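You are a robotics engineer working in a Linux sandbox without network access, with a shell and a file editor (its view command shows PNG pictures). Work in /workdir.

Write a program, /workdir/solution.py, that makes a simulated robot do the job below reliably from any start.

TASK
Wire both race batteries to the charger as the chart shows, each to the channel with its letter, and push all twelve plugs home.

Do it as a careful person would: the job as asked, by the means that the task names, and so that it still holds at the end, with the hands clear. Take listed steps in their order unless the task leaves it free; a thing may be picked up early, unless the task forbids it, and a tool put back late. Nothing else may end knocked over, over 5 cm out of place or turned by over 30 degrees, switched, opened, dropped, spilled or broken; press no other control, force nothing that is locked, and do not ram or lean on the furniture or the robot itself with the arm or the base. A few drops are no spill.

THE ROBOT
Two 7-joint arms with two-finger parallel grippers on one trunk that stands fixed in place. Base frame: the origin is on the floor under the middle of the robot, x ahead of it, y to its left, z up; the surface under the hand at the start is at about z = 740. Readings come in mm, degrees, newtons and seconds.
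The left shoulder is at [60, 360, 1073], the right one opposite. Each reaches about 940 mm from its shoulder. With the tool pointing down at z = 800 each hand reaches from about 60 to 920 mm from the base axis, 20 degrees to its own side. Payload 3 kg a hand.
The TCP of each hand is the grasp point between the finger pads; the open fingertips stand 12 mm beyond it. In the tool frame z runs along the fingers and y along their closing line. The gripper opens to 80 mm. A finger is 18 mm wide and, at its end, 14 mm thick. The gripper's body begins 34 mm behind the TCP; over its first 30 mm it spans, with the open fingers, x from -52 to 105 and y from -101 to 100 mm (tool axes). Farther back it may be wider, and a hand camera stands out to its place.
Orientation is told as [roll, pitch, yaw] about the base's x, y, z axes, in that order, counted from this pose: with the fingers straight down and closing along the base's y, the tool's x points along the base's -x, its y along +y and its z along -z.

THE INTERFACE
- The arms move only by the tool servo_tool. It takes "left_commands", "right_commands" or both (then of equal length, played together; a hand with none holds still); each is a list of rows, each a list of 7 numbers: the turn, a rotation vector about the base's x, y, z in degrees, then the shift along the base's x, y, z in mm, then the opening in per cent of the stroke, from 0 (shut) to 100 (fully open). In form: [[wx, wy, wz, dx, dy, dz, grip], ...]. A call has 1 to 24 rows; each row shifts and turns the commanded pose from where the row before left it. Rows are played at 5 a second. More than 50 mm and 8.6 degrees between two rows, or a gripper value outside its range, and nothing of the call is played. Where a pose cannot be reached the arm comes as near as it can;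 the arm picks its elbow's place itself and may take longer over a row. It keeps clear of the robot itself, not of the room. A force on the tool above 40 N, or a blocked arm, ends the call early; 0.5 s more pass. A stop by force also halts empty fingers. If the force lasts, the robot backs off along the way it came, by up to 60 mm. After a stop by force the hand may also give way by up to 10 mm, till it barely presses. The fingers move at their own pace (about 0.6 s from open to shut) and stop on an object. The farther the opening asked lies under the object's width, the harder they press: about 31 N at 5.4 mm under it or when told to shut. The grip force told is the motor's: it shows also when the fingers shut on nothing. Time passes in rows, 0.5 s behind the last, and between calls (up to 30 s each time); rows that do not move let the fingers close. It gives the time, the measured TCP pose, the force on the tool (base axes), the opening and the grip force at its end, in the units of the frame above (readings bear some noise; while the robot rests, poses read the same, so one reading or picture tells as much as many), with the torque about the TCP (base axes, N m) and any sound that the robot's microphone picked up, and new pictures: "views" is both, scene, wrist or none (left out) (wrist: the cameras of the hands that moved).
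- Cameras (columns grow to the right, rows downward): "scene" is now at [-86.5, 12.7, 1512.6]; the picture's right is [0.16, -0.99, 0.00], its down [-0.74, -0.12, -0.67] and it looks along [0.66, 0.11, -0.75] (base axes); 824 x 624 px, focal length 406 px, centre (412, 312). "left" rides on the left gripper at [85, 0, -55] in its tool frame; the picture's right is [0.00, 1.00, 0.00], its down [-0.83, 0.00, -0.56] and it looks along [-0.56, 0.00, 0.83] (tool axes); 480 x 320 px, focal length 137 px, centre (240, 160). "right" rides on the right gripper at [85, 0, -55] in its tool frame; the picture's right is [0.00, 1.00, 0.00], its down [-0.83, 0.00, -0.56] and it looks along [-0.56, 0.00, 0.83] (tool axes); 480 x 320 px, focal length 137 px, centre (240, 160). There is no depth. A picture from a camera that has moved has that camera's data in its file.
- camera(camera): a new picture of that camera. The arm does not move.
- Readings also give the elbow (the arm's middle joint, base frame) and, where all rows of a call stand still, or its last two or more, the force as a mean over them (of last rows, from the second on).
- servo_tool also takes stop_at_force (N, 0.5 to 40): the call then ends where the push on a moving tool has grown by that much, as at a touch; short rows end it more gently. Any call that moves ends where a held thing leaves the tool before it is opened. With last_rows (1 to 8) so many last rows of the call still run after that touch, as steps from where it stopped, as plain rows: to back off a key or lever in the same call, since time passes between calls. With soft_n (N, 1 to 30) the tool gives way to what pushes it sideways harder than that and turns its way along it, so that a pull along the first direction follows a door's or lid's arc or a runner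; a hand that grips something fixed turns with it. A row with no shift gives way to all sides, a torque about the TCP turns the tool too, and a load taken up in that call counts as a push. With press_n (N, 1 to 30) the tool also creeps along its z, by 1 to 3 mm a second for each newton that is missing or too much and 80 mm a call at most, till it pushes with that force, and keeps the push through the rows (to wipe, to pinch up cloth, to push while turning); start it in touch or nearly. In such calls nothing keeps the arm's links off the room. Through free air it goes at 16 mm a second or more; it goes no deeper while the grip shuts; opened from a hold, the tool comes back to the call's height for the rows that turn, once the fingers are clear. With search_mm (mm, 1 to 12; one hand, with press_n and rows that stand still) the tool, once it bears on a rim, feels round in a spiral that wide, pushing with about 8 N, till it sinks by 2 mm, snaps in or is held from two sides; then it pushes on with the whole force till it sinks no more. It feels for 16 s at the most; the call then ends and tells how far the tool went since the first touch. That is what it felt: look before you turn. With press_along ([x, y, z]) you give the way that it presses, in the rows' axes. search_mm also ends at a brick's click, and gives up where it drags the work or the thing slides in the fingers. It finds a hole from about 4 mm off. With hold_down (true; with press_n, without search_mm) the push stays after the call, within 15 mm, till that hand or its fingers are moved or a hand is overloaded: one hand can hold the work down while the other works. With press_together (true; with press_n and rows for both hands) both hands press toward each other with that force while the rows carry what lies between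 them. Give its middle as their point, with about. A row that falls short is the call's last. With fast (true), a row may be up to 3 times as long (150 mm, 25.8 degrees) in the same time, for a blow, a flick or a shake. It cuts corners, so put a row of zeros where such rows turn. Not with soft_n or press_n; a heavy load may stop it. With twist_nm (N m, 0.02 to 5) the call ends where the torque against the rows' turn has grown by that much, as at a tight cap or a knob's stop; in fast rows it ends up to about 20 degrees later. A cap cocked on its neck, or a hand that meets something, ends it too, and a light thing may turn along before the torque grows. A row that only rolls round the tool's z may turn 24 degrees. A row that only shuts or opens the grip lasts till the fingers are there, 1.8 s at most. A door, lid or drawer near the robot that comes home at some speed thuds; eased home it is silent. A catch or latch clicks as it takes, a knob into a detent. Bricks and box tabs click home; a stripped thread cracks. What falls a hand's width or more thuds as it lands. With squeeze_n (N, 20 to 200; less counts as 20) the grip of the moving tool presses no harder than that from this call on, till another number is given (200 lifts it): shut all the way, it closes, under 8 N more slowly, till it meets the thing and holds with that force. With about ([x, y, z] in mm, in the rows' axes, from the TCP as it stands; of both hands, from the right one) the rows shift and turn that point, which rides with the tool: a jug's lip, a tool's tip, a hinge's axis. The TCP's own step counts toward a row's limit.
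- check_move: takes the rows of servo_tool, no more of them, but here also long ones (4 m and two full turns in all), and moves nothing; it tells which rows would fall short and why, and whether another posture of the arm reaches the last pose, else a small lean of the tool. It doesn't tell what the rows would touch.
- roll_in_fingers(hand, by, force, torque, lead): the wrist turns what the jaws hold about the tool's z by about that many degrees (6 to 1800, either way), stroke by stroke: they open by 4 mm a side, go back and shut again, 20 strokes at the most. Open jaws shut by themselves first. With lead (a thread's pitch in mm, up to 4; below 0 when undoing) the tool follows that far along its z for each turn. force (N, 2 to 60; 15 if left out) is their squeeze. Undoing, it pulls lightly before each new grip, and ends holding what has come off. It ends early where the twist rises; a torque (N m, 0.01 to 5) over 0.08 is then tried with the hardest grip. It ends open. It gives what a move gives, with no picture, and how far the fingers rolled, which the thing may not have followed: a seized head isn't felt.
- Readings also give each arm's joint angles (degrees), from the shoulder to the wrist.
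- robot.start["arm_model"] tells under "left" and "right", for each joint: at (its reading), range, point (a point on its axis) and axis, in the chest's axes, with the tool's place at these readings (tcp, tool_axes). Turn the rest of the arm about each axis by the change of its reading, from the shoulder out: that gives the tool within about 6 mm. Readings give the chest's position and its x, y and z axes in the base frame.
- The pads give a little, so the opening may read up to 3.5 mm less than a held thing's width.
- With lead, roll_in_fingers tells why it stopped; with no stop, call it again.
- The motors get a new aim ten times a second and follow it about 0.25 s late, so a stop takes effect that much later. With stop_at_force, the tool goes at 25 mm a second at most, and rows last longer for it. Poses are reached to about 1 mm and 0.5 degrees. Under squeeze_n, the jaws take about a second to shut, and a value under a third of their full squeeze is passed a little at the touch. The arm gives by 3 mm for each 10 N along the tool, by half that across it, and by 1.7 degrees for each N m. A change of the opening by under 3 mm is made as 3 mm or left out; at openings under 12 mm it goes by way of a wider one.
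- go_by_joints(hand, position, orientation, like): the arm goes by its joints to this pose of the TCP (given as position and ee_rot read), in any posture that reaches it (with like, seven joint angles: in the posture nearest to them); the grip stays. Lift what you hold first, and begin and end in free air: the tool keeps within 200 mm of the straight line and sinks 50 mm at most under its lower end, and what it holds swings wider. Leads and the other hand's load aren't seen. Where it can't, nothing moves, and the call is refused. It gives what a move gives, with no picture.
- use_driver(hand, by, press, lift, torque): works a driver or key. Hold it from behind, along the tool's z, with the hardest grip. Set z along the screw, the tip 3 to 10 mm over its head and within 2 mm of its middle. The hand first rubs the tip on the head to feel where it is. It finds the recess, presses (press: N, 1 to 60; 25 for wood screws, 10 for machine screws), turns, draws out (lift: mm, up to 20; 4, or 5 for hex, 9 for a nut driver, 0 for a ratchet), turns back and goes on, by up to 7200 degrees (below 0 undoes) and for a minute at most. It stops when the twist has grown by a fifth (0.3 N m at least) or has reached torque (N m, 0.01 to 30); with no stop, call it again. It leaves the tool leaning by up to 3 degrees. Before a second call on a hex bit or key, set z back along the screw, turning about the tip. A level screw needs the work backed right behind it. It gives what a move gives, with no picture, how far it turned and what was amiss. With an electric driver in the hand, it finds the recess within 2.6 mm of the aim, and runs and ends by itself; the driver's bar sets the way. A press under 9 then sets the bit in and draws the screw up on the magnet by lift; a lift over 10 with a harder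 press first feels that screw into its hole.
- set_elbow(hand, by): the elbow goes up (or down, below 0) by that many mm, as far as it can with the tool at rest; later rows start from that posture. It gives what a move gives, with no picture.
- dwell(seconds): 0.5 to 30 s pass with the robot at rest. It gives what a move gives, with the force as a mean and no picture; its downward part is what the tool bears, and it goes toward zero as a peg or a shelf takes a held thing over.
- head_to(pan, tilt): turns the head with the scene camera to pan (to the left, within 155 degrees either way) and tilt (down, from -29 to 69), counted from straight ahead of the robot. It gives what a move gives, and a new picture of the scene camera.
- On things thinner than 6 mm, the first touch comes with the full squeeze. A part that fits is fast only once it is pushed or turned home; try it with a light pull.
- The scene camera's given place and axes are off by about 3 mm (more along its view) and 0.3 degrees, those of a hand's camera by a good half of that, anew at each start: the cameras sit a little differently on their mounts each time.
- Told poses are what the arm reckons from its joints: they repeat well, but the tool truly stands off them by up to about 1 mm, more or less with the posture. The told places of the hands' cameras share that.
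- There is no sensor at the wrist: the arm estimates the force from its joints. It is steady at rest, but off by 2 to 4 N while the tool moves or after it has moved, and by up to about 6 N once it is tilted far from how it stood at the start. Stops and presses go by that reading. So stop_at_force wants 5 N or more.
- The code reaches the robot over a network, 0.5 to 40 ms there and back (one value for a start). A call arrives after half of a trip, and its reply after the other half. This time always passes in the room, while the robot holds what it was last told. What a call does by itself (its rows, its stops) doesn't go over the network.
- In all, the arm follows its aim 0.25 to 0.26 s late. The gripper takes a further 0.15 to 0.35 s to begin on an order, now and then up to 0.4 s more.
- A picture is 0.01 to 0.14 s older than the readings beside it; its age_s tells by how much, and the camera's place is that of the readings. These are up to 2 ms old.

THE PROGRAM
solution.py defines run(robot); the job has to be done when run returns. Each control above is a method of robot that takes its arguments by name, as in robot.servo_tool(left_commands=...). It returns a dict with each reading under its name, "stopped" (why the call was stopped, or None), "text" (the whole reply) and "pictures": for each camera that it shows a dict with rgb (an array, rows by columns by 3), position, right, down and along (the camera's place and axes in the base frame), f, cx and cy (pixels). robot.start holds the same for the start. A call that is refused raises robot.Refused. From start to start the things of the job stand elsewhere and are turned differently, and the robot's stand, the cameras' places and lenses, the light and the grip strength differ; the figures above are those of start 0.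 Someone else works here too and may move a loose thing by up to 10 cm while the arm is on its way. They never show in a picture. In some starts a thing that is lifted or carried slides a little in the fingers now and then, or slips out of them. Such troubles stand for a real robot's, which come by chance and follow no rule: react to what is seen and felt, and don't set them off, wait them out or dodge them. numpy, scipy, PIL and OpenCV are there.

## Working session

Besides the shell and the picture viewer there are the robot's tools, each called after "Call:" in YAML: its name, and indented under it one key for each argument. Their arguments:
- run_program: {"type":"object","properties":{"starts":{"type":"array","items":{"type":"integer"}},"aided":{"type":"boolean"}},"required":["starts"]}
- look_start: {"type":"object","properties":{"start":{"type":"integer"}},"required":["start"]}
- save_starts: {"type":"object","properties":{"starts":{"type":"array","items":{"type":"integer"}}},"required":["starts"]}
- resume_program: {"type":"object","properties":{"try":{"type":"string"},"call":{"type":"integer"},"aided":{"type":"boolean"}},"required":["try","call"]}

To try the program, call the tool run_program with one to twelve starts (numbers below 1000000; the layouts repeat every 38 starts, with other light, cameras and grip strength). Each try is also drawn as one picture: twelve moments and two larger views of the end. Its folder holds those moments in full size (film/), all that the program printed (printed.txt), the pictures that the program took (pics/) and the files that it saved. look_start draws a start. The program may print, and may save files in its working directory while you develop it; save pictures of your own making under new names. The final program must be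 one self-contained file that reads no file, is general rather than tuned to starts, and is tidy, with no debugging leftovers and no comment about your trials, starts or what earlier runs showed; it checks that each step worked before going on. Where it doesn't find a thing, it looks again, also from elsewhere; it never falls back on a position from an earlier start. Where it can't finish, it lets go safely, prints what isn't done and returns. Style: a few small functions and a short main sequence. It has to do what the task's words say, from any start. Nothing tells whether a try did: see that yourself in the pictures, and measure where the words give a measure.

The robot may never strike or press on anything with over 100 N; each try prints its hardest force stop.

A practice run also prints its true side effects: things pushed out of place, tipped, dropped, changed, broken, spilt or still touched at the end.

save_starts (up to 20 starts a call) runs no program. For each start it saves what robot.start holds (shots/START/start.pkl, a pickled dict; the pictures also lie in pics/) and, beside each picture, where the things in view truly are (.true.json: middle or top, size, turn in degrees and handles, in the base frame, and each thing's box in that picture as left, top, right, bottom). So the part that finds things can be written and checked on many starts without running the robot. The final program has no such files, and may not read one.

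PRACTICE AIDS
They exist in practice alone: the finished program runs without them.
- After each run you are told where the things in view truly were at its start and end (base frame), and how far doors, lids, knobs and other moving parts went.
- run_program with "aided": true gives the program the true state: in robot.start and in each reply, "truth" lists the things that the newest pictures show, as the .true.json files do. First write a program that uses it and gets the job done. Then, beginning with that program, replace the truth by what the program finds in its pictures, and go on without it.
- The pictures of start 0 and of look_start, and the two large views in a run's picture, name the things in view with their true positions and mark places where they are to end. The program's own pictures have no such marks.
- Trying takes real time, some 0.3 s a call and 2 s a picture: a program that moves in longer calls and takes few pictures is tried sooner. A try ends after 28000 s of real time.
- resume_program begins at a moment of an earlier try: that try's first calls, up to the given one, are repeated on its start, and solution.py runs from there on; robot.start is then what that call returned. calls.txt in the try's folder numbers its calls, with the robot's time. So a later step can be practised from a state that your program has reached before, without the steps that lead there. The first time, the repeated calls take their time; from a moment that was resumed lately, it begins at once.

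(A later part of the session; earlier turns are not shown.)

```bash
cd /workdir/dev; wc -l *.py; cat p1_geo.py p2_view.py
```

```text
   12 build.py
   48 dbg.py
   21 e1.py
   18 e2.py
   18 e3.py
   20 e4.py
   30 e5.py
   45 e6.py
   14 e7.py
   12 e8.py
   19 geo.py
   53 lib0.py
   15 mont.py
   21 off.py
    1 opts.py
  176 p1_geo.py
  174 p2_view.py
  133 p3_plug.py
  108 p4_hand.py
  107 p5_plan.py
  224 p6_task.py
   17 t1.py
   14 t2.py
   18 t3.py
   17 t_coarse.py
 1335 total
"""Wire two race batteries to the duo charger and push all twelve plugs home.

Each hand wires the battery on its own side. The charger ends go in first, while the other
hand holds the charger down; then the loose ends are taken with a leaning hand and stood
upright in the battery. Lengths are in mm, angles in degrees and forces in newtons.
A tool pose is (x, y, z, yaw, pitch): the fingers always close along a level line.
"""
import itertools
from contextlib import contextmanager
from dataclasses import dataclass, replace

import cv2
import numpy as np
from scipy import ndimage
from scipy.optimize import least_squares, minimize
from scipy.spatial.transform import Rotation

UP = np.array([0.0, 0.0, 1.0])
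COLOURS = ("red", "black", "white")

# The things of the job, each in its own frame.
TABLE_HEIGHT, BOARD_THICKNESS = 740.0, 9.0
SOCKET_HEIGHT = {"A": 25.0, "B": 25.0, "charger": 32.0}
BATTERY_SOCKETS = {"red": 32.0, "white": 0.0, "black": -32.0}
CHANNEL_SOCKETS = {"A": {"red": 92.0, "black": 60.0, "white": 28.0},
                   "B": {"red": -28.0, "black": -60.0, "white": -92.0}}
BATTERY_BOX = ((-24, -52, -25), (24, 88, 0))
TRAY_BOX = ((-30, -58, -25), (30, 94, -17))
CHARGER_BOX = ((0, -113, -32), (105, 113, 25))
CHOCK_BOX = ((-8, -124, -32), (112, 124, -22))
PLUG_BODY, PLUG_HALF_HEIGHT, PLUG_TAIL = 24.0, 5.5, 33.0
NOSE = {"red": 14.0, "black": 14.0, "white": 8.0}
CABLE_REACH = 265.0


class Trouble(Exception):
    """A step did not work."""


# ---------------------------------------------------------------- geometry

def turn(yaw, pitch=0.0):
    """Rotation by pitch about y, then by yaw about z."""
    a, b = np.radians(yaw), np.radians(pitch)
    ca, sa, cb, sb = np.cos(a), np.sin(a), np.cos(b), np.sin(b)
    return np.array([[ca * cb, -sa, ca * sb], [sa * cb, ca, sa * sb], [-sb, 0.0, cb]])


def tool_axes(pose):
    return turn(pose[3], pose[4]) * [-1, 1, -1]


def wrap(angle):
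    return (angle + 180.0) % 360.0 - 180.0


def shifted(pose, by):
    return np.r_[pose[:3] + by, pose[3:]]


def corners(low, high):
    return np.array(list(itertools.product(*zip(low, high))), float)


@dataclass
class Frame:
    """A place with a heading and a pitch. A plug's has its origin at the shoulder, x to the tip."""
    at: np.ndarray
    yaw: float = 0.0
    pitch: float = 0.0

    @property
    def axes(self):
        return turn(self.yaw, self.pitch)

    def outward(self, points):
        return self.at + np.asarray(points, float) @ self.axes.T

    def inward(self, points):
        return (np.asarray(points, float) - self.at) @ self.axes


@dataclass
class Box:
    frame: Frame
    low: tuple
    high: tuple

    def distance(self, points):
        local = self.frame.inward(points)
        out = np.maximum(np.subtract(self.low, local), local - self.high)
        return np.linalg.norm(np.maximum(out, 0), axis=-1) + np.minimum(out.max(-1), 0)

    def corners(self):
        return self.frame.outward(corners(self.low, self.high))


def plug_box(plug, colour):
    return Box(plug, (-PLUG_TAIL, -6, -6), (NOSE[colour], 6, 6))


class Bench:
    """Where the batteries and the charger are, and which plugs are home."""

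    def __init__(self, parts):
        self.parts = parts
        self.home = set()

    @property
    def mat(self):
        return self.parts["A"].at[2] - SOCKET_HEIGHT["A"]

    @property
    def safe(self):
        """A height at which a hand clears everything on the board."""
        return self.mat + 105.0

    @property
    def board(self):
        """The middle of the mat, reckoned from the two batteries."""
        a, b = self.parts["A"], self.parts["B"]
        middle = Frame((a.at + b.at) / 2, (a.yaw + b.yaw) / 2)
        return Frame(middle.outward([86, 18, -SOCKET_HEIGHT["A"]]), middle.yaw)

    def socket(self, part, letter, colour):
        """The frame that a plug has when it is home in this socket."""
        frame = self.parts[part]
        if part == "charger":
            return Frame(frame.outward([0, CHANNEL_SOCKETS[letter][colour], 0]), frame.yaw)
        return Frame(frame.outward([0, BATTERY_SOCKETS[colour], 0]), frame.yaw + 90, 90.0)

    def sockets(self, part):
        return [(part, letter, colour) for letter in "AB" for colour in COLOURS if part in (letter, "charger")]

    def bodies(self):
        charger = self.parts["charger"]
        return ([Box(self.parts[letter], *box) for letter in "AB" for box in (BATTERY_BOX, TRAY_BOX)]
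                + [Box(charger, *CHARGER_BOX), Box(charger, *CHOCK_BOX)])

    def seated(self):
        return [Box(self.socket(*key), (-PLUG_TAIL, -6, -6), (0, 6, 6)) for key in self.home]

    def chart(self):
        return Box(Frame(self.board.outward([178, 0, -BOARD_THICKNESS]), self.board.yaw, 22.0), (0, -280, 0), (150, 280, 330))

    def obstacles(self):
        table = Box(self.board, (-300, -600, -100), (400, 600, -BOARD_THICKNESS))
        board = Box(self.board, (-156, -400, -100), (156, 400, 0))
        return [table, board, self.chart()] + self.bodies() + self.seated()


def surface(low, high, step=8.0):
    """Points on the faces of a box."""
    lines = [np.linspace(a, b, int(np.ceil((b - a) / step)) + 1) for a, b in zip(low, high)]
    grid = np.stack(np.meshgrid(*lines, indexing="ij"), -1).reshape(-1, 3)
    return grid[np.any((grid == low) | (grid == high), axis=1)]


HAND_BODY = np.vstack([
    surface((-22, -102, -70), (22, 102, -35), 11), surface((-32, -102, -102), (32, 102, -70), 16),
    surface((-52, -35, -102), (-22, 35, -44), 12), surface((-50, -50, -210), (50, 50, -102), 25),
    Frame(np.array([84.5, 0, -55]), 0, -34).outward(surface((-13, -22, -22), (13, 22, 0))),
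    surface((40, -8, -105), (90, 8, -85), 16)])
FINGER = np.vstack([surface((-9, 0, -6), (9, 14, 12), 5), surface((-10, 2, -20), (10, 21, -10)),
                    surface((-10, 4, -35), (10, 27, -24))])


def finger_points(gap):
    finger = FINGER + [0, gap / 2, 0]
    return np.vstack([finger, finger * [1, -1, 1]])


def clearance(points, poses, boxes):
    """The least distance between tool points, carried through these poses, and the boxes."""
    world = np.vstack([pose[:3] + points @ tool_axes(pose).T for pose in poses])
    return min(box.distance(world).min() for box in boxes)


# ---------------------------------------------------------------- pictures

class View:
    """A picture and its camera. A hand's picture also knows the tool's pose and the finger gap."""

    def __init__(self, picture, hand=None):
        self.rgb = np.asarray(picture["rgb"], np.float32)
        self.f, self.centre = picture["f"], np.array([picture["cx"], picture["cy"]]) - 0.5
        self.told = (np.array(picture["position"], float),
                     np.stack([picture["right"], picture["down"], picture["along"]], 1))
        self.at, self.axes = self.told
        self.signs = None
        if hand is not None:
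            self.tcp, self.tool, self.gap = hand.at, hand.axes, hand.gap
            self.correct(hand.mount)

    def correct(self, mount):
        """Allow for the camera's shift and turn on its mount, both in the camera's own axes."""
        at, axes = self.told
        self.at = at + axes @ mount[:3]
        self.axes = axes @ Rotation.from_rotvec(mount[3:], degrees=True).as_matrix()

    def pixel(self, points):
        local = (points - self.at) @ self.axes
        return self.centre + self.f * local[..., :2] / np.maximum(local[..., 2:], 5.0)

    def sample(self, image, points):
        """The image's values where a grid of points appears; zero outside the picture."""
        pixel = np.clip(self.pixel(points), -9, 9999).astype(np.float32)
        return cv2.remap(image, pixel[..., 0], pixel[..., 1], cv2.INTER_LINEAR)

    def cover(self, *shapes):
        """The pixels that these convex shapes hide."""
        mask = np.zeros(self.rgb.shape[:2], np.uint8)
        for points in shapes:
            cv2.fillConvexPoly(mask, cv2.convexHull(np.rint(self.pixel(points)).astype(np.int32)), 1)
        return mask > 0

    def own_hand(self, margin=2.0):
        side = self.gap / 2
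        finger = np.vstack([corners((-9 - margin, side - 1, -8), (9 + margin, side + 14 + margin, 12 + margin)),
                            corners((-11, side + 3, -36), (11, side + 28, -30))])
        shapes = (finger, finger * [1, -1, 1], corners((-25, -104, -50), (23, 104, -34)))
        return self.cover(*[self.tcp + shape @ self.tool.T for shape in shapes])


def plane(frame, xs, ys):
    """A grid of points in a frame's x-y plane; rows run along x."""
    x, y = np.meshgrid(xs, ys, indexing="ij")
    return frame.outward(np.stack([x, y, 0 * x], -1))


def spot_batteries(view, mat):
    """Rough frames of both batteries from a wide view: the nearest blue and green bars."""
    grid = plane(Frame(UP * (mat + SOCKET_HEIGHT["A"])), np.arange(300, 1000, 3), np.arange(-700, 700, 3))
    r, g, b = np.moveaxis(np.log(view.sample(view.rgb, grid) + 8), -1, 0)
    found = {}
    for letter, mask in (("A", (b - r > 0.55) & (b - g > 0.2)), ("B", (g - r > 0.5) & (g - b > 0.3))):
        labels, count = ndimage.label(ndimage.binary_closing(mask, iterations=2))
        blobs = [grid[labels == k] for k in range(1, count + 1)]
        bars = [blob.mean(0) for blob in blobs if 250 < len(blob) < 1400 and np.ptp(blob[:, 1]) > 100]
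        if not bars:
            return None
        found[letter] = min(bars, key=lambda point: point[0])
    across = found["A"] - found["B"]
    if not 130 < np.linalg.norm(across) < 260:
        return None
    yaw = (np.degrees(np.arctan2(across[1], across[0])) % 180.0) - 90.0
    return {letter: Frame(Frame(point, yaw).outward([10, -16, 0]), yaw) for letter, point in found.items()}


PAINT = {"red": (160, 35, 30), "black": (20, 20, 22), "white": (178, 180, 177),
         "A": (33, 80, 142), "B": (32, 110, 52), "charger": (36, 41, 48)}


def socket_pattern(part, colour, step):
    """How a socket looks from straight in front; columns run along the slot."""
    line = (np.arange(4 * int(19 / step)) + 0.5) * step / 4
    along, across = np.meshgrid(line - line.mean(), line - line.mean())
    radius = np.hypot(along, across)
    image = np.full(radius.shape + (3,), PAINT[part], np.float32)
    image[radius < 8.0] = PAINT["white"]
    if colour == "white":
        image[(abs(along) < 5.2) & (abs(across) < 3.0)] = PAINT["black"]
    else:
        image[(radius < 7.6) & (radius > 3.1)] = PAINT[colour]
        image[radius < 2.5] = PAINT["black"]
    return cv2.GaussianBlur(cv2.resize(image, None, fx=0.25, fy=0.25, interpolation=cv2.INTER_AREA), (0, 0), 0.6 / step)


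def socket_match(view, socket, part, colour, reach, step=0.5):
    """How well a socket's pattern fits at each point of its face within reach, and those points."""
    pattern = socket_pattern(part, colour, step)
    line = np.arange(len(pattern) + 2 * int(reach / step)) * step
    along, across = np.meshgrid(line - line.mean(), line - line.mean())
    grid = socket.outward(np.stack([0 * along, along, across], -1))
    match = cv2.matchTemplate(view.sample(view.rgb, grid), pattern, cv2.TM_CCOEFF_NORMED)
    return match, ndimage.uniform_filter(grid, (2, 2, 1))[len(pattern) // 2:, len(pattern) // 2:]


def sight_socket(view, socket, part, colour, reach):
    """The pixel of a socket's middle, or None where it is not plainly seen."""
    sight = socket.at - view.at
    if sight @ socket.axes[:, 0] < 0.33 * np.linalg.norm(sight) or np.linalg.norm(sight) > 270:
        return None
    match, grid = socket_match(view, socket, part, colour, reach)
    row, column = np.unravel_index(match.argmax(), match.shape)
    if match.max() < 0.72 or min(row, column) == 0 or max(row, column) == len(match) - 1:
        return None
    point = grid[row, column].copy()
    for (before, best, after), way in ((match[row - 1:row + 2, column], grid[1, 0] - grid[0, 0]),
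                                       (match[row, column - 1:column + 2], grid[0, 1] - grid[0, 0])):
        point += way * 0.5 * (before - after) / min(before - 2 * best + after, -1e-6)
    return view.pixel(point)


def marks(bench, part):
    """The empty sockets of a part that stand out from their ground."""
    return [key for key in bench.sockets(part) if key not in bench.home and (part, key[2]) != ("charger", "black")]


def search_part(bench, part, view, reach):
    """Move a part's frame to where its red and white sockets fit best, within reach of where it was."""
    start = bench.parts[part]
    redness = np.log(view.rgb[..., 0] + 8) - np.log(view.rgb[..., 1] + 8)
    maps = {"red": np.clip(redness / 0.6, 0, 1), "black": np.clip(1 - view.rgb.max(-1) / 80, 0, 1),
            "white": np.clip(view.rgb.min(-1) / 110, 0, 1)}
    ring = [(np.cos(a), np.sin(a)) for a in np.arange(8) * np.pi / 4]
    line = np.arange(-reach, reach + 1, 1.5)
    shifts = plane(Frame(np.zeros(3)), line, line)
    best = (-np.inf, start)
    for yaw in start.yaw + np.arange(-6, 7, 2.0):
        bench.parts[part] = Frame(start.at, yaw)
        score = 0
        for key in marks(bench, part):
            socket = bench.socket(*key)
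            for (radius, weight), (c, s) in itertools.product(((6.0, 1.0), (10.5, -1.0)), ring):
                score = score + weight * view.sample(maps[key[2]], socket.outward([0, radius * c, radius * s]) + shifts)
        if np.max(score) > best[0]:
            best = (np.max(score), Frame(start.at + shifts.reshape(-1, 3)[np.argmax(score)], yaw))
    bench.parts[part] = best[1]


def fit_parts(bench, parts, views, mount=None, reach=6.0):
    """Fit the parts' frames to the sockets in these views; given a mount, fit it and the mat's height too.

    Returns how many sightings of each part agree with the fit.
    """
    sightings = [(view, key, sight_socket(view, bench.socket(*key), part, key[2], reach))
                 for view in views for part in parts for key in marks(bench, part)]
    sightings = [sighting for sighting in sightings if sighting[2] is not None]
    before = dict(bench.parts)
    spread = np.array([8.0, 8.0, 1.5] * len(parts) + ([] if mount is None else [2, 2, 2.5, 0.25, 0.25, 0.25, 4]))
    start = np.zeros(len(spread))
    if mount is not None:
        start[-7:-1] = mount

    def misfit(values):
        rise = 0.0 if mount is None else values[-1]
        for part, (x, y, yaw) in zip(parts, values[:3 * len(parts)].reshape(-1, 3)):
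            bench.parts[part] = Frame(before[part].at + [x, y, rise], before[part].yaw + yaw)
        if mount is not None:
            mount[:] = values[-7:-1]
            for view in views:
                view.correct(mount)
        errors = [(view.pixel(bench.socket(*key).at) - pixel) / 0.4 for view, key, pixel in sightings]
        return np.concatenate(errors + [values / spread])

    errors = misfit(least_squares(misfit, start, loss="soft_l1").x)[:2 * len(sightings)].reshape(-1, 2)
    agree = [key[0] for (_, key, _), error in zip(sightings, errors) if np.linalg.norm(error) < 4]
    DEBUG.append(("fit", [(key[0][0] + key[1] + key[2][0], (0.4 * error).round(1).tolist()) for (_, key, _), error in zip(sightings, errors)]))  #dbg
    return {part: agree.count(part) for part in parts}
```

```bash
cd /workdir/dev; cat p3_plug.py p4_hand.py
```

```text
# ---------------------------------------------------------------- finding plugs

def on_board(view, bench, low, high):
    """The pixels whose rays meet the mat's plane between these bounds."""
    rows, columns = np.indices(view.rgb.shape[:2])
    rays = np.dstack([columns - view.centre[0], rows - view.centre[1], np.full(rows.shape, view.f)]) @ view.axes.T
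    points = bench.board.inward(view.at + rays * (view.at[2] - bench.mat) / np.maximum(-rays[..., 2:], 1e-3))
    return np.all((points[..., :2] > low) & (points[..., :2] < high), axis=-1)


def colour_signs(view, bench):
    """For each plug colour and for gold, an image from -1 (not that colour) to 1; 0 where it can't be told."""
    if view.signs is None:
        log = np.log(view.rgb + 6)
        hand = view.own_hand()
        bodies = view.cover(*[box.corners() for box in bench.bodies() + bench.seated()])
        mat = on_board(view, bench, (-140, -380), (140, 380)) & ~(hand | bodies)
        log -= np.median(log[mat if mat.sum() > 500 else ~hand], axis=0)
        soft = cv2.GaussianBlur(log, (0, 0), 1.0)
        plain = ((np.ptp(soft, axis=-1) < 0.09) & (abs(soft.mean(-1)) < 0.5) & ~(hand | bodies)).astype(np.float32)
        light = cv2.GaussianBlur(plain * log.mean(-1), (0, 0), 12) / (cv2.GaussianBlur(plain, (0, 0), 12) + 0.01)
        r, g, b = np.moveaxis(log, -1, 0) - light
        tint = soft[..., 0] - soft[..., 1]
        signs = {"red": (r - g - 0.5) / 0.3,
                 "black": np.min([(9 * np.clip(tint, -0.025, 0.08) - g - 0.58) / 0.25, (-0.1 - g) / 0.12, (0.35 - r + g) / 0.1], 0),
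                 "white": np.minimum((r - 0.6 * b - 0.09) / 0.09, (0.42 - np.maximum(r - b, r - g)) / 0.1),
                 "gold": np.minimum(r - b - 0.28, g - b - 0.17) / 0.15}
        view.signs = {name: np.where(hand | bodies, 0, np.clip(sign, -1, 1)).astype(np.float32)
                      for name, sign in signs.items()}
    return view.signs


def plug_shapes(colour):
    """The convex pieces of a plug: body, tail, a stub of cable and nose."""
    ring = np.array([(0, np.cos(a), np.sin(a)) for a in np.arange(6) * np.pi / 3])
    body = corners((-PLUG_BODY, -6, -PLUG_HALF_HEIGHT), (0, 6, PLUG_HALF_HEIGHT))
    tail = np.vstack([3.8 * ring - [PLUG_BODY, 0, 0], 2.4 * ring - [PLUG_TAIL, 0, 0]])
    cable = np.vstack([1.6 * ring - [PLUG_TAIL, 0, 0], 1.6 * ring - [PLUG_TAIL + 15, 0, 0]])
    if colour == "white":
        return body, tail, cable, corners((0, -4.6, -2.7), (NOSE[colour], 4.6, 2.7))
    return body, tail, cable, np.vstack([2 * ring, 2 * ring + [NOSE[colour] - 0.5, 0, 0]])


def coverage(outline, pixels):
    """How much of each pixel lies inside the convex hull of some image points."""
    hull = cv2.convexHull(outline.astype(np.float32))[:, 0].astype(float)
    edges = np.roll(hull, -1, 0) - hull
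    normals = edges[:, ::-1] * [-1, 1] / (np.linalg.norm(edges, axis=1, keepdims=True) + 1e-9)
    depth = (pixels @ normals.T - (hull * normals).sum(1)).min(1)
    return np.clip(0.5 + depth / 1.5, 0, 1)


def plug_scorer(view, bench, colour, near):
    """A function that tells which share of a plug's outline in this view is filled with the right colours.

    A patch of the colour that is much wider than a plug scores less.
    """
    signs, shapes = colour_signs(view, bench), plug_shapes(colour)
    region = view.cover(near.outward(corners((-56, -17, -9), (24, 17, 15))))
    pixels = np.argwhere(region)[:, ::-1].astype(float)
    own, gold = signs[colour][region], signs["gold"][region]
    full = cv2.contourArea(cv2.convexHull(view.pixel(near.outward(shapes[0])).astype(np.float32))) * 1.25 + 1
    beside = near.outward(np.linspace([(-24, y, 0) for y in (-36, -14, 14, 36)], [(0, y, 0) for y in (-36, -14, 14, 36)], 12))
    spill = np.maximum(view.sample(signs[colour], beside), 0).mean(0).reshape(2, 2).min(1).max()

    def score(plug):
        body, tail, cable, nose = (coverage(view.pixel(plug.outward(points)), pixels) for points in shapes)
        rest = np.maximum(np.maximum(body, tail), 0.7 * cable)
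        if colour == "white":
            return np.maximum(rest, nose) @ own / full - spill
        return (rest @ own + 2.5 * np.maximum(nose - rest, 0) @ gold) / full - spill
    return score


def fit_plug(views, bench, colour, guess):
    """The frame near a guess in which a plug fits these views best, and its score in each of them."""
    scorers = [plug_scorer(view, bench, colour, guess) for view in views]
    middle = guess.outward([-PLUG_BODY / 2, 0, 0])
    stiff = 0.002 if len(views) > 1 else 0.05

    def plug_at(v):
        centre = Frame(middle + v[:3], guess.yaw + 3 * v[3], guess.pitch + 3 * v[4])
        return replace(centre, at=centre.outward([PLUG_BODY / 2, 0, 0]))

    def cost(v):
        return stiff * (np.hypot(v[2], 0.5) + np.hypot(v[4], 0.5)) - np.mean([score(plug_at(v)) for score in scorers])

    simplex = np.vstack([np.zeros(5), 2.0 * np.eye(5)])
    best = minimize(cost, np.zeros(5), method="Nelder-Mead",
                    options={"initial_simplex": simplex, "xatol": 0.1, "fatol": 1e-3, "maxfev": 300})
    plug = plug_at(best.x)
    return plug, [score(plug) for score in scorers]


def plug_guesses(view, bench, colour, centre, reach, height):
    """Frames where a plug of this colour may lie, the likeliest first."""
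    line = np.arange(-reach, reach + 1, 1.5)
    grid = plane(Frame(np.r_[centre[:2], height]), line, line)
    signs = colour_signs(view, bench)
    own, gold = ((view.sample(signs[name], grid) + 1) * (view.sample(abs(signs[name]) + 1, grid) > 1) / 2
                 for name in (colour, "gold"))
    offsets = plane(Frame(np.zeros(3)), *[np.arange(-33, 34, 1.5)] * 2)
    yaws, scores = np.arange(0, 360, 10.0), []
    for yaw in yaws:
        x, y, _ = np.moveaxis(offsets @ turn(yaw), -1, 0)
        zones = ((abs(x) < 11) & (abs(y) < 5.5), (abs(x) < 12) & (abs(abs(y) - 13) < 2.5), (abs(x + 21) < 8) & (abs(y) < 2),
                 (abs(x + 25) < 5) & (abs(abs(y) - 6.5) < 1.5), (abs(x - 27) < 4) & (abs(y) < 4), (abs(x - 19) < 6) & (abs(y) < 2))
        body, flanks, tail, neck, ahead, pin = (zone.astype(np.float32) / zone.sum() for zone in zones)
        score = cv2.filter2D(own, -1, body - 0.5 * flanks + 0.15 * (tail - neck - ahead))
        scores.append(score if colour == "white" else score + cv2.filter2D(gold, -1, 0.25 * pin))
    best, which = np.max(scores, 0), np.argmax(scores, 0)
    x, y, _ = np.moveaxis(bench.board.inward(grid), -1, 0)
    peaks = np.argwhere((best == ndimage.maximum_filter(best, 11)) & (best > 0.5) & (x > -165) & (x < 148) & (abs(y) < 430))
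    peaks = sorted(map(tuple, peaks), key=lambda peak: -best[peak])[:6]
    return [Frame(grid[peak], yaws[which[peak]]) for peak in peaks]


def find_plugs(view, bench, colour, centre, reach):
    """The loose plugs of one colour that a view shows within reach of a point, each with its score."""
    found = []
    for middle in plug_guesses(view, bench, colour, centre, reach, bench.mat + PLUG_HALF_HEIGHT):
        shoulder = PLUG_BODY / 2 - (NOSE[colour] / 3 if colour == "white" else 0)
        guesses = [Frame(Frame(middle.at, yaw).outward([shoulder, 0, 0]), yaw) for yaw in (middle.yaw, middle.yaw + 180)]
        fits = [fit_plug([view], bench, colour, guess) for guess in guesses
                if plug_scorer(view, bench, colour, guess)(guess) > -0.1]
        if fits:
            plug, (score,) = max(fits, key=lambda fit: fit[1])
            DEBUG.append(("plug", colour, plug.outward([-9.5 if colour != "white" else -12.5, 0, 0]).round(1), round(wrap(plug.yaw)), np.round([f[1][0] for f in fits], 2).tolist()))  #dbg
            if score > 0.42 and abs(bench.board.inward(plug.at)[0]) < 162 and all(np.linalg.norm(plug.at - other.at) > 9 for _, other in found):
                found.append((score, plug))
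    return found


# ---------------------------------------------------------------- moving a hand

class Hand:
    """One arm: its last readings, the pose that it was last told, and its moves."""

    def __init__(self, robot, side):
        self.robot, self.side = robot, side
        self.sign = 1 if side == "left" else -1
        self.mount = np.zeros(6)
        self.clicked = False
        self.read(robot.start)
        self.grip = 100.0
        self.aim = np.r_[self.at, -60.0 * self.sign, 0]
        self.resync()

    def read(self, reply):
        self.at = np.array(reply[f"{self.side}_position"], float)
        self.axes = Rotation.from_euler("xyz", reply[f"{self.side}_ee_rot"], degrees=True).as_matrix() * [-1, 1, -1]
        self.gap = reply[f"{self.side}_finger_gap"]
        self.force = np.array(reply[f"{self.side}_wrist_force"], float)
        self.clicked |= "snap" in str(reply.get("heard"))
        self.clock = reply["clock"]  #dbg
        if reply.get("heard") not in (None, "snap") or (reply.get("stopped") and "as much as was asked" not in reply["stopped"]): note("  !", self.side, reply["clock"], "heard", reply.get("heard"), "stopped", str(reply.get("stopped"))[:110], self.at, self.force)  #dbg

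    def resync(self):
        """Take the measured pose as the one that the next rows start from."""
        yaw = self.aim[3] + wrap(np.degrees(np.arctan2(-self.axes[0, 1], self.axes[1, 1])) - self.aim[3])
        ahead, _, up = self.axes[:, 2] @ turn(yaw)
        self.aim, self.aim_axes = np.r_[self.at, yaw, np.degrees(np.arctan2(-ahead, -up))], self.axes

    def wound(self, pose):
        """The same pose, with its yaw counted within the wrist's range."""
        middle = -60.0 * self.sign
        return np.r_[pose[:3], middle + wrap(pose[3] - middle), pose[4]]

    def steps(self, path, pace, swing=7.0):
        poses = []
        for start, end in zip([self.aim, *path], path):
            change = end - start
            count = int(np.ceil(max(np.linalg.norm(change[:3]) / pace, np.linalg.norm(change[3:]) / swing, 0.1)))
            poses += [start + change * k / count for k in range(1, count + 1)]
        return poses

    def commands(self, poses):
        rows, at, axes = [], self.aim[:3], self.aim_axes
        for pose in poses:
            turned = Rotation.from_matrix(tool_axes(pose) @ axes.T).as_rotvec(degrees=True)
            rows.append(np.r_[turned, pose[:3] - at, self.grip].tolist())
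            at, axes = pose[:3], tool_axes(pose)
        return {f"{self.side}_commands": rows}

    def reaches(self, *path):
        poses = self.steps(path, 400.0, 70.0)
        reply = self.robot.check_move(**self.commands(poses[:24]))
        if "every row is in reach" not in reply["text"]: note("   unreachable", reply["text"][:150])  #dbg
        return "every row is in reach" in reply["text"]

    def play(self, poses, **options):
        """Go through these poses, one to a row. Returns whether nothing stopped the hand."""
        for first in range(0, len(poses), 24):
            part = poses[first:first + 24]
            reply = self.robot.servo_tool(**self.commands(part), **options)
            self.read(reply)
            self.aim, self.aim_axes = part[-1], tool_axes(part[-1])
            off = np.degrees(Rotation.from_matrix(self.axes @ self.aim_axes.T).magnitude())
            if reply["stopped"] or "press_n" in options or np.linalg.norm(self.at - self.aim[:3]) > 10 or off > 4:
                if not reply["stopped"]: note("   short", self.aim, self.at, round(off, 1), reply["text"][:60].replace("\n", " | "))  #dbg
                self.resync()
                return False
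        return True

    def move(self, *path, pace=40.0, **options):
        if not self.play(self.steps(path, pace), **options):
            raise Trouble(f"the {self.side} hand was stopped on its way")

    def settle(self, pose):
        """Go to a pose and take out what the arm misses it by."""
        self.move(pose, pace=20.0)
        if np.linalg.norm(pose[:3] - self.at) > 0.4:
            self.move(shifted(self.aim, pose[:3] - self.at))

    def feel(self, shift, force, pace=3.0):
        """Shift the tool slowly till it meets this force. Returns whether it went the whole way."""
        return self.play(self.steps([shifted(self.aim, shift)], pace), stop_at_force=force)

    def press(self, direction, force, **options):
        self.play([self.aim] * 3, press_n=force, press_along=[float(part) for part in direction], **options)

    def jaws(self, gap):
        self.grip = gap / 0.8
        self.play([self.aim])

    def look(self):
        self.play([self.aim])
        return View(self.robot.camera(camera=self.side)["pictures"][self.side], self)

    def rise(self, height):
        self.move(shifted(self.aim, UP * max(height - self.aim[2], 0)))

    def travel(self, pose, height, pace=40.0):
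        """Go to a pose by way of a safe height."""
        self.move(*self.route(self.aim, pose, height), pace=pace)

    @staticmethod
    def route(start, end, height):
        return [shifted(pose, UP * max(height - pose[2], 0)) for pose in (start, end)] + [end]
```

```bash
cd /workdir/dev; cat p5_plan.py p6_task.py; cat dbg.py build.py log.sh opts.py
```

```text
# ---------------------------------------------------------------- choosing grasps

PICK_GAP, RELEASE_GAP = 26.0, 19.0


@dataclass(frozen=True)
class Grasp:
    """How the fingers sit on a plug: their lean toward its tip, and whether the camera is at the tip's end."""
    lean: float
    flip: bool

    def pose(self, plug):
        sin, cos = np.sin(np.radians(self.lean)), np.cos(np.radians(self.lean))
        at = plug.outward([-4.5 - 12 * max(sin, 0) - 9 * cos, 0, 12 * cos + 9 * abs(sin) - PLUG_HALF_HEIGHT + 1.2])
        if self.flip:
            return np.r_[at, plug.yaw + 180, self.lean - plug.pitch]
        return np.r_[at, plug.yaw, plug.pitch - self.lean]


UPRIGHT_GRASPS = [Grasp(lean, flip) for lean in (0, 10, 20, 30) for flip in (False, True)]
LEANING_GRASPS = [Grasp(lean, flip) for lean in range(20, 51, 5) for flip in (False, True)]


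def backed(pose, by):
    """A pose drawn back along the fingers."""
    return shifted(pose, -by * tool_axes(pose)[:, 2])


def room(poses, gap, obstacles):
    """How much room the hand has to spare in these poses; below zero it is too tight."""
    fingers = clearance(finger_points(gap), poses, obstacles)
    return min(clearance(HAND_BODY, poses, obstacles) - 3.0, 12.0) if fingers > 0.3 else -1.0


def pick_pose(hand, bench, grasp, plug):
    """The grasp's pose on a lying plug, with the fingertips kept off the mat."""
    pose = hand.wound(grasp.pose(plug))
    lowest = (finger_points(0) @ tool_axes(pose).T + pose[:3])[:, 2].min()
    return shifted(pose, UP * max(bench.mat + 1.0 - lowest, 0))


def seat_poses(hand, bench, key, grasp, rolled=False):
    """The poses in which this grasp has a plug home in a socket, each with its spare room."""
    socket, obstacles = bench.socket(*key), bench.obstacles()
    if key[0] == "charger":
        spins = [0]
    elif key[2] == "white":
        spins = [90, 270] if rolled else [0, 180]
    else:
        spins = range(0, 360, 30)
    poses = [hand.wound(grasp.pose(replace(socket, yaw=socket.yaw + spin))) for spin in spins]
    seats = [(room([pose, backed(pose, 12)], RELEASE_GAP, obstacles), pose) for pose in poses]
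    return [(spare, pose) for spare, pose in seats if spare >= 0]


def hover_pose(bench, key, seat):
    """Where the hand holds a plug above and before its socket."""
    if key[0] == "charger":
        return shifted(seat, UP * 45 - (NOSE[key[2]] + 12) * bench.socket(*key).axes[:, 0])
    return shifted(seat, UP * 55)


def ways(hand, bench, key, plug, clutter):
    """The grasps that take a plug from where it lies into a socket, as (cost, grasp, pick, seat), best first."""
    obstacles, found = bench.obstacles() + clutter, []
    for grasp in UPRIGHT_GRASPS if key[0] == "charger" else LEANING_GRASPS:
        pick = pick_pose(hand, bench, grasp, plug)
        spare = room([pick], PICK_GAP, obstacles)
        if spare >= 0:
            liking = grasp.lean / 2 + 4 * grasp.flip if key[0] == "charger" else abs(grasp.lean - 35) / 8
            found += [(liking + abs(seat[3] - pick[3]) / 30 - min(spare, seat_spare), grasp, pick, seat)
                      for seat_spare, seat in seat_poses(hand, bench, key, grasp)]
    return sorted(found, key=lambda way: way[0])


def choose_way(hand, bench, key, plug, clutter):
    """The best grasp and seat pose that the arm can reach, or None."""
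    for _, grasp, pick, seat in ways(hand, bench, key, plug, clutter)[:14]:
        if hand.reaches(*hand.route(hand.aim, pick, bench.safe), *hand.route(pick, seat, bench.safe)):
            return grasp, seat
    return None


def choose_move(hand, bench, key, plug, clutter):
    """A grasp and a free place to which it can shift a plug so that the plug can be taken well from there."""
    obstacles, board = bench.obstacles() + clutter, bench.board
    first = bench.socket("charger", *key[1:])
    places = [Frame(board.outward([x, hand.sign * y, PLUG_HALF_HEIGHT]), board.yaw + hand.sign * yaw)
              for x in range(-100, 81, 20) for y in range(180, 321, 20) for yaw in range(-120, 180, 20)]
    if key[0] != "charger":
        places = [place for place in places
                  if np.linalg.norm(place.outward([-80, 0, 0]) - first.outward([-80, 0, 0])) < CABLE_REACH - 94]
    places.sort(key=lambda place: np.linalg.norm(place.outward([-50, 0, 0]) - plug.outward([-50, 0, 0]))
                + np.linalg.norm(place.at - plug.at))
    line = np.linspace([-70, 0, 0], [25, 0, 0], 10)
    free = (place for place in places if np.linalg.norm(place.at - plug.at) + abs(wrap(place.yaw - plug.yaw)) > 25
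            and min(box.distance(place.outward(line)).min() for box in bench.bodies() + clutter) > 22)
    good = (place for place in free if any(cost < -1 for cost, *_ in ways(hand, bench, key, place, clutter)))
    for place in itertools.islice(good, 6):
        for grasp in UPRIGHT_GRASPS + [Grasp(-15, False), Grasp(-15, True)]:
            pick, drop = (pick_pose(hand, bench, grasp, frame) for frame in (plug, place))
            if (room([pick, drop], PICK_GAP, obstacles) >= 0 and abs(pick[3] - drop[3]) <= 180
                    and hand.reaches(*hand.route(hand.aim, pick, bench.safe), *hand.route(pick, drop, bench.safe))):
                return grasp, drop
    return None


# ---------------------------------------------------------------- looking

SURVEY = [(-60, 10, 95, 0, 0), (-50, 40, 75, 60, 0), (-40, 55, 65, 0, -20), (-25, 75, 60, 0, 0), (-50, 95, 75, -70, 0)]
OUTLOOKS = [(0, 170, 105, -90, 20), (-50, 130, 105, 0, 20), (10, 270, 105, -90, 20), (40, 200, 105, 0, 10),
            (-20, 60, 105, -90, 25), (-130, 150, 105, -60, 25)]


def board_pose(hand, bench, x, y, z, yaw, pitch):
    """A pose given for the left hand in the board's frame, mirrored for the right."""
    return np.r_[bench.board.outward([x, hand.sign * y, z]), bench.board.yaw + hand.sign * yaw, pitch]


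def park(hand):
    hand.travel(np.array([520.0, 430.0 * hand.sign, TABLE_HEIGHT + 220, -30.0 * hand.sign, 0]), TABLE_HEIGHT + 160)


def find_bench(robot):
    for pan, tilt in ((0, 45), (20, 45), (-20, 45), (0, 35), (0, 58)):
        view = View(robot.head_to(pan=pan, tilt=tilt)["pictures"]["scene"])
        batteries = spot_batteries(view, TABLE_HEIGHT + BOARD_THICKNESS)
        if batteries:
            bench = Bench(batteries)
            bench.parts["charger"] = Frame(bench.board.outward([33, 0, SOCKET_HEIGHT["charger"]]), bench.board.yaw)
            return bench
    raise Trouble("the batteries are not to be seen")


def survey(hand, bench):
    """Measure the batteries and the charger with this hand's camera, and the camera's place on the hand."""
    hand.grip, views = 100.0, []
    parts = [part for part in bench.parts if marks(bench, part)]
    for pose in SURVEY:
        pose = board_pose(hand, bench, *pose)
        hand.travel(pose, bench.safe if bench.home or not views else 0)
        views.append(hand.look())
        if len(views) == 1 and not bench.home:
            for part in parts:
                search_part(bench, part, views[0], 32 if part == "charger" else 20)
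    fit_parts(bench, parts, views, hand.mount, reach=8.0)
    seen = fit_parts(bench, parts, views, hand.mount, reach=4.0)
    note("survey", hand.clock, seen, hand.mount.round(2), {k: (v.at.round(1).tolist(), round(v.yaw, 1)) for k, v in bench.parts.items()})  #dbg
    if min(seen.values()) < 2:
        raise Trouble("the sockets are not plainly seen")


def locate(hand, bench, key):
    """The loose plug that belongs in this socket, the view that shows it, and boxes round the other plugs."""
    colour = key[2]
    hand.grip = 100.0
    for outlook in OUTLOOKS:
        hand.travel(board_pose(hand, bench, *outlook), bench.safe)
        view = hand.look()
        centre = bench.board.outward([-20, hand.sign * 160, 0])
        loose = {name: find_plugs(view, bench, name, centre, 240) for name in COLOURS}
        show(view, loose, hand)  #dbg
        plugs = [plug for _, plug in sorted(loose[colour], key=lambda found: -found[0])]
        if key[0] == "charger" and len(plugs) > 1 and hand.sign * plugs[0].inward(plugs[1].at)[1] < 0:
            plugs[:2] = plugs[1::-1]
        if plugs:
            return plugs[0], view, [plug_box(plug, name) for name in COLOURS for _, plug in loose[name] if plug is not plugs[0]]
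    raise Trouble(f"no loose {colour} plug is to be seen")


# ---------------------------------------------------------------- handling plugs

def holding(hand):
    return hand.grip == 0 and 8.5 < hand.gap < 12.8


def check_held(hand):
    if not holding(hand):
        raise Trouble(f"the fingers hold no plug (gap {hand.gap} mm)")


def stand_by(helper, bench, key):
    """Feel the charger's top, as near to this socket as leaves room for the other hand, and wait just over it."""
    charger = bench.parts["charger"]
    y = np.clip(CHANNEL_SOCKETS[key[1]][key[2]] + 128 * helper.sign, -100, 100)
    helper.grip = 0.0
    helper.travel(np.r_[charger.outward([40, y, CHARGER_BOX[1][2] + 22]), charger.yaw - 90 * helper.sign, -45], bench.safe + 30)
    if helper.feel(-16 * UP, 5.0, pace=2.0):
        raise Trouble("the charger's top was not felt")
    helper.move(shifted(helper.aim, 3 * UP))


@contextmanager
def held_down(helper):
    """While this lasts, the waiting hand bears on the charger so that it does not slide away."""
    if helper:
        helper.play([shifted(helper.aim, -UP * depth) for depth in (3, 5.5, 8)])
        note("   hold", helper.clock, helper.at, helper.force)  #dbg
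    try:
        yield
    finally:
        if helper:
            helper.play([shifted(helper.aim, UP * 8)])


def take(hand, bench, colour, plug, view, grasp):
    """Look at a plug again from close by, grip it and lift it. Returns the pose in which it was gripped."""
    hand.grip = 55.0
    hand.travel(shifted(pick_pose(hand, bench, grasp, plug), 50 * UP), bench.safe)
    close = hand.look()
    plug, scores = fit_plug([view, close], bench, colour, plug)
    note("take", hand.clock, grasp, plug.outward([-9.5 if colour != "white" else -12.5, 0, 0]).round(1), round(wrap(plug.yaw)), round(plug.pitch), np.round(scores, 2))  #dbg
    show(close, {colour: [(scores[1], plug)]}, hand)  #dbg
    if scores[1] < 0.4:
        raise Trouble("the plug is not where it was seen")
    pick = pick_pose(hand, bench, grasp, plug)
    hand.grip = PICK_GAP / 0.8
    hand.settle(shifted(pick, 14 * UP))
    hand.feel(-14 * UP, 8.0, pace=5.0)
    hand.jaws(0)
    note("   gripped", hand.clock, hand.gap, (hand.at - pick[:3]).round(1))  #dbg
    check_held(hand)
    hand.move(shifted(hand.aim, 30 * UP), pace=15.0)
    check_held(hand)
    return pick


def lay_down(hand, bench, pose):
    hand.travel(shifted(pose, 12 * UP), bench.mat + 80, pace=25.0)
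    hand.feel(-12 * UP, 6.0, pace=5.0)
    hand.jaws(PICK_GAP)
    hand.rise(bench.safe)


def push_home(hand, axis, nose, seat):
    """Push the held plug along the axis till it clicks. If it does not, draw it out again."""
    hand.clicked, rest = False, hand.force
    hand.feel(nose * axis, 12.0)
    note("   entered", hand.clock, "depth", round((hand.at - seat[:3]) @ axis + nose, 1), (hand.at - seat[:3]).round(1), (hand.force - rest).round(1))  #dbg
    if not hand.clicked and (hand.at - seat[:3]) @ axis + nose < 2.8:
        hand.press(axis, 9.0, search_mm=5.0)
        note("   searched", hand.clock, "depth", round((hand.at - seat[:3]) @ axis + nose, 1), (hand.at - seat[:3]).round(1), (hand.force - rest).round(1))  #dbg
    for _ in range(10):
        if hand.clicked or (rest - hand.force) @ axis > 26:
            break
        hand.play([shifted(hand.aim, 1.5 * axis)])
    note("   pushed", hand.clock, hand.clicked, (hand.at - seat[:3]).round(1), (hand.force - rest).round(1), hand.gap)  #dbg
    hand.move(shifted(hand.aim, hand.at - hand.aim[:3] - (0 if hand.clicked else nose + 8) * axis), pace=5.0)
    return hand.clicked


def insert(hand, helper, bench, key, grasp, seat):
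    """Carry the held plug to its socket, push it home and let go."""
    seats = [seat]
    if key[0] != "charger" and key[2] == "white":
        across = [pose for _, pose in sorted(seat_poses(hand, bench, key, grasp, rolled=True), key=lambda seat: -seat[0])]
        seats = across[:1] + seats if hand.gap < 10.5 else seats + across[:1]
    for seat in seats:
        hover = hover_pose(bench, key, seat)
        lifted = shifted(hand.aim, UP * max(bench.mat + 75 - hand.aim[2], 0))
        ahead = min(0.0, -15 - bench.board.inward(lifted[:3])[0])
        hand.move(lifted, shifted(lifted, ahead * bench.board.axes[:, 0]), hover, pace=25.0)
        check_held(hand)
        hand.look()  #dbg
        if key[0] == "charger":
            hand.move(shifted(hover, -45 * UP), pace=20.0)
        axis, nose = bench.socket(*key).axes[:, 0], NOSE[key[2]]
        hand.settle(shifted(seat, -(nose + 3) * axis))
        check_held(hand)
        with held_down(helper):
            home = push_home(hand, axis, nose, seat)
        if home:
            bench.home.add(key)
            hand.jaws(RELEASE_GAP)
            away = backed(hand.aim, 30)
            hand.move(away, shifted(away, UP * max(bench.safe - away[2], 0)), pace=20.0)
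            return
    raise Trouble("the plug did not click home")


def try_plug(hand, helper, bench, key):
    """Put a plug home; or, where it lies too awkwardly for that, shift it to a better place."""
    plug, view, clutter = locate(hand, bench, key)
    way = choose_way(hand, bench, key, plug, clutter)
    move = None if way else choose_move(hand, bench, key, plug, clutter)
    note("plan", key, way, move)  #dbg
    if not (way or move):
        raise Trouble("the plug lies where it cannot be gripped")
    grasp, goal = way or move
    pick = take(hand, bench, key[2], plug, view, grasp)
    try:
        insert(hand, helper, bench, key, grasp, goal) if way else lay_down(hand, bench, goal)
    except Trouble:
        if holding(hand):
            lay_down(hand, bench, pick)
        raise


def connect(hand, helper, bench, key):
    for _ in range(4):
        try:
            if key[0] == "charger":
                stand_by(helper, bench, key)
            try_plug(hand, helper if key[0] == "charger" else None, bench, key)
        except Trouble as trouble:
            print(f"{key[2]} plug of {key[1]}: {trouble}")
            hand.jaws(PICK_GAP)
        if key[0] == "charger":
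            park(helper)
        if key in bench.home:
            return


ORDER = {"A": ("white", "black", "red"), "B": ("red", "white", "black")}


def run(robot):
    left, right = Hand(robot, "left"), Hand(robot, "right")
    park(left)
    park(right)
    bench = find_bench(robot)
    for letter, hand, helper in (("A", left, right), ("B", right, left)):
        if letter not in OPT.get("sides", "AB"): continue  #dbg
        survey(hand, bench)
        for key in OPT.get(letter) or [(part, letter, colour) for colour in ORDER[letter] for part in ("charger", letter)]:
            connect(hand, helper, bench, key)
        park(hand)
    robot.camera(camera="scene")  #dbg
    print("home:", len(bench.home), sorted(bench.home))


# ---------------------------------------------------------------- development aids
import pickle
from PIL import Image
np.set_printoptions(suppress=True, precision=1, linewidth=250)
DEBUG, OPT, COUNT, STATE = [], {}, [0], {}
def note(*a): print(*a, flush=True)
def show(view, loose, hand):
    s = 2; im = cv2.resize(view.rgb.astype('u1'), None, fx=s, fy=s, interpolation=cv2.INTER_CUBIC)
    truth = [t for t in STATE.get('truth') or [] if t['name'].endswith('plug')]
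    out = []
    for colour, found in loose.items():
        for score, p in found:
            for pts in plug_shapes(colour):
                h = cv2.convexHull((((view.pixel(p.outward(pts)) + .5) * s - .5) * 16).astype(np.int32)); cv2.polylines(im, [h], True, (0, 255, 255), 1, cv2.LINE_AA, 4)
            c = p.outward([-9.5 if colour != 'white' else -12.5, 0, 0]); rel = STATE['bench'].board.inward(c)
            txt = '%s %.2f (%.0f %.0f %.0f) h%.0f p%.0f' % (colour[0], score, *rel, wrap(p.yaw), p.pitch)
            T = [t for t in truth if colour in t['name']]
            if T:
                t = min(T, key=lambda t: np.linalg.norm(c - t['centre'])); e = c - t['centre']
                txt += ' e(%.0f %.0f %.0f)' % tuple(e)
            out.append(txt)
    COUNT[0] += 1; note('  see#%d' % COUNT[0], hand.clock, ' | '.join(out))
    Image.fromarray(im).save('see%03d.jpg' % COUNT[0], quality=85)
    v = View.__new__(View); v.__dict__.update(view.__dict__); v.rgb = view.rgb.astype('u1'); v.signs = None
    b = STATE['bench']
    pickle.dump(dict(view=v.__dict__, parts={k: (f.at, f.yaw) for k, f in b.parts.items()}, home=set(b.home), sign=hand.sign, truth=truth), open('see%03d.pkl' % COUNT[0], 'wb'))
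    DEBUG.clear()
class Spy:
    def __init__(s, robot): s.r = robot; s.start = robot.start; s.Refused = robot.Refused
    def __getattr__(s, name):
        def call(**k):
            r = getattr(s.r, name)(**k)
            if name == 'camera': STATE['truth'] = r.get('truth')
            return r
        return call
_init = Bench.__init__
def _keep(self, parts): _init(self, parts); STATE['bench'] = self
Bench.__init__ = _keep
_run = run
def run(robot):
    key = tuple(robot.start['left_position']) + tuple(robot.start['right_position'])
    for k, o in OPTIONS:
        if k is None or np.abs(np.subtract(k, key)).max() < 0.6: OPT.update(o)
    note('options', OPT)
    _run(Spy(robot))
    print(' ' * 1500)
"""python3 dev/build.py [final] ; options per start from dev/opts.py"""
import sys,glob,pickle,re
src=''.join(open(f).read() for f in sorted(glob.glob('/workdir/dev/p[1-9]_*.py')))
if sys.argv[1:]==['final']:
    src=''.join(l for l in src.splitlines(True) if '#dbg' not in l)
else:
    ns={}; exec(open('/workdir/dev/opts.py').read(),ns); O=[]
    for k,o in ns['OPTS'].items():
        if k is None: O.append((None,o)); continue
        s=pickle.load(open(f'/workdir/shots/{k%38}/start.pkl','rb')); O.append((tuple(s['left_position'])+tuple(s['right_position']),o))
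    src+=open('/workdir/dev/dbg.py').read()+'OPTIONS = %r\n'%O
compile(src,'solution.py','exec'); open('/workdir/solution.py','w').write(src); print(len(src.splitlines()),'lines')
#!/bin/bash
# compact log of a run
sed -e 's/np.float64//g; s/Grasp(lean=/G(/g; s/, flip=/,/g; s/array(//g; s/  */ /g' runs/$1/printed.txt | grep -v '^ *$' | uniq | cut -c1-${2:-190}
OPTS={1:{'sides':'A'},2:{'sides':'B'},4:{'sides':'A'},5:{'sides':'B'}}
```

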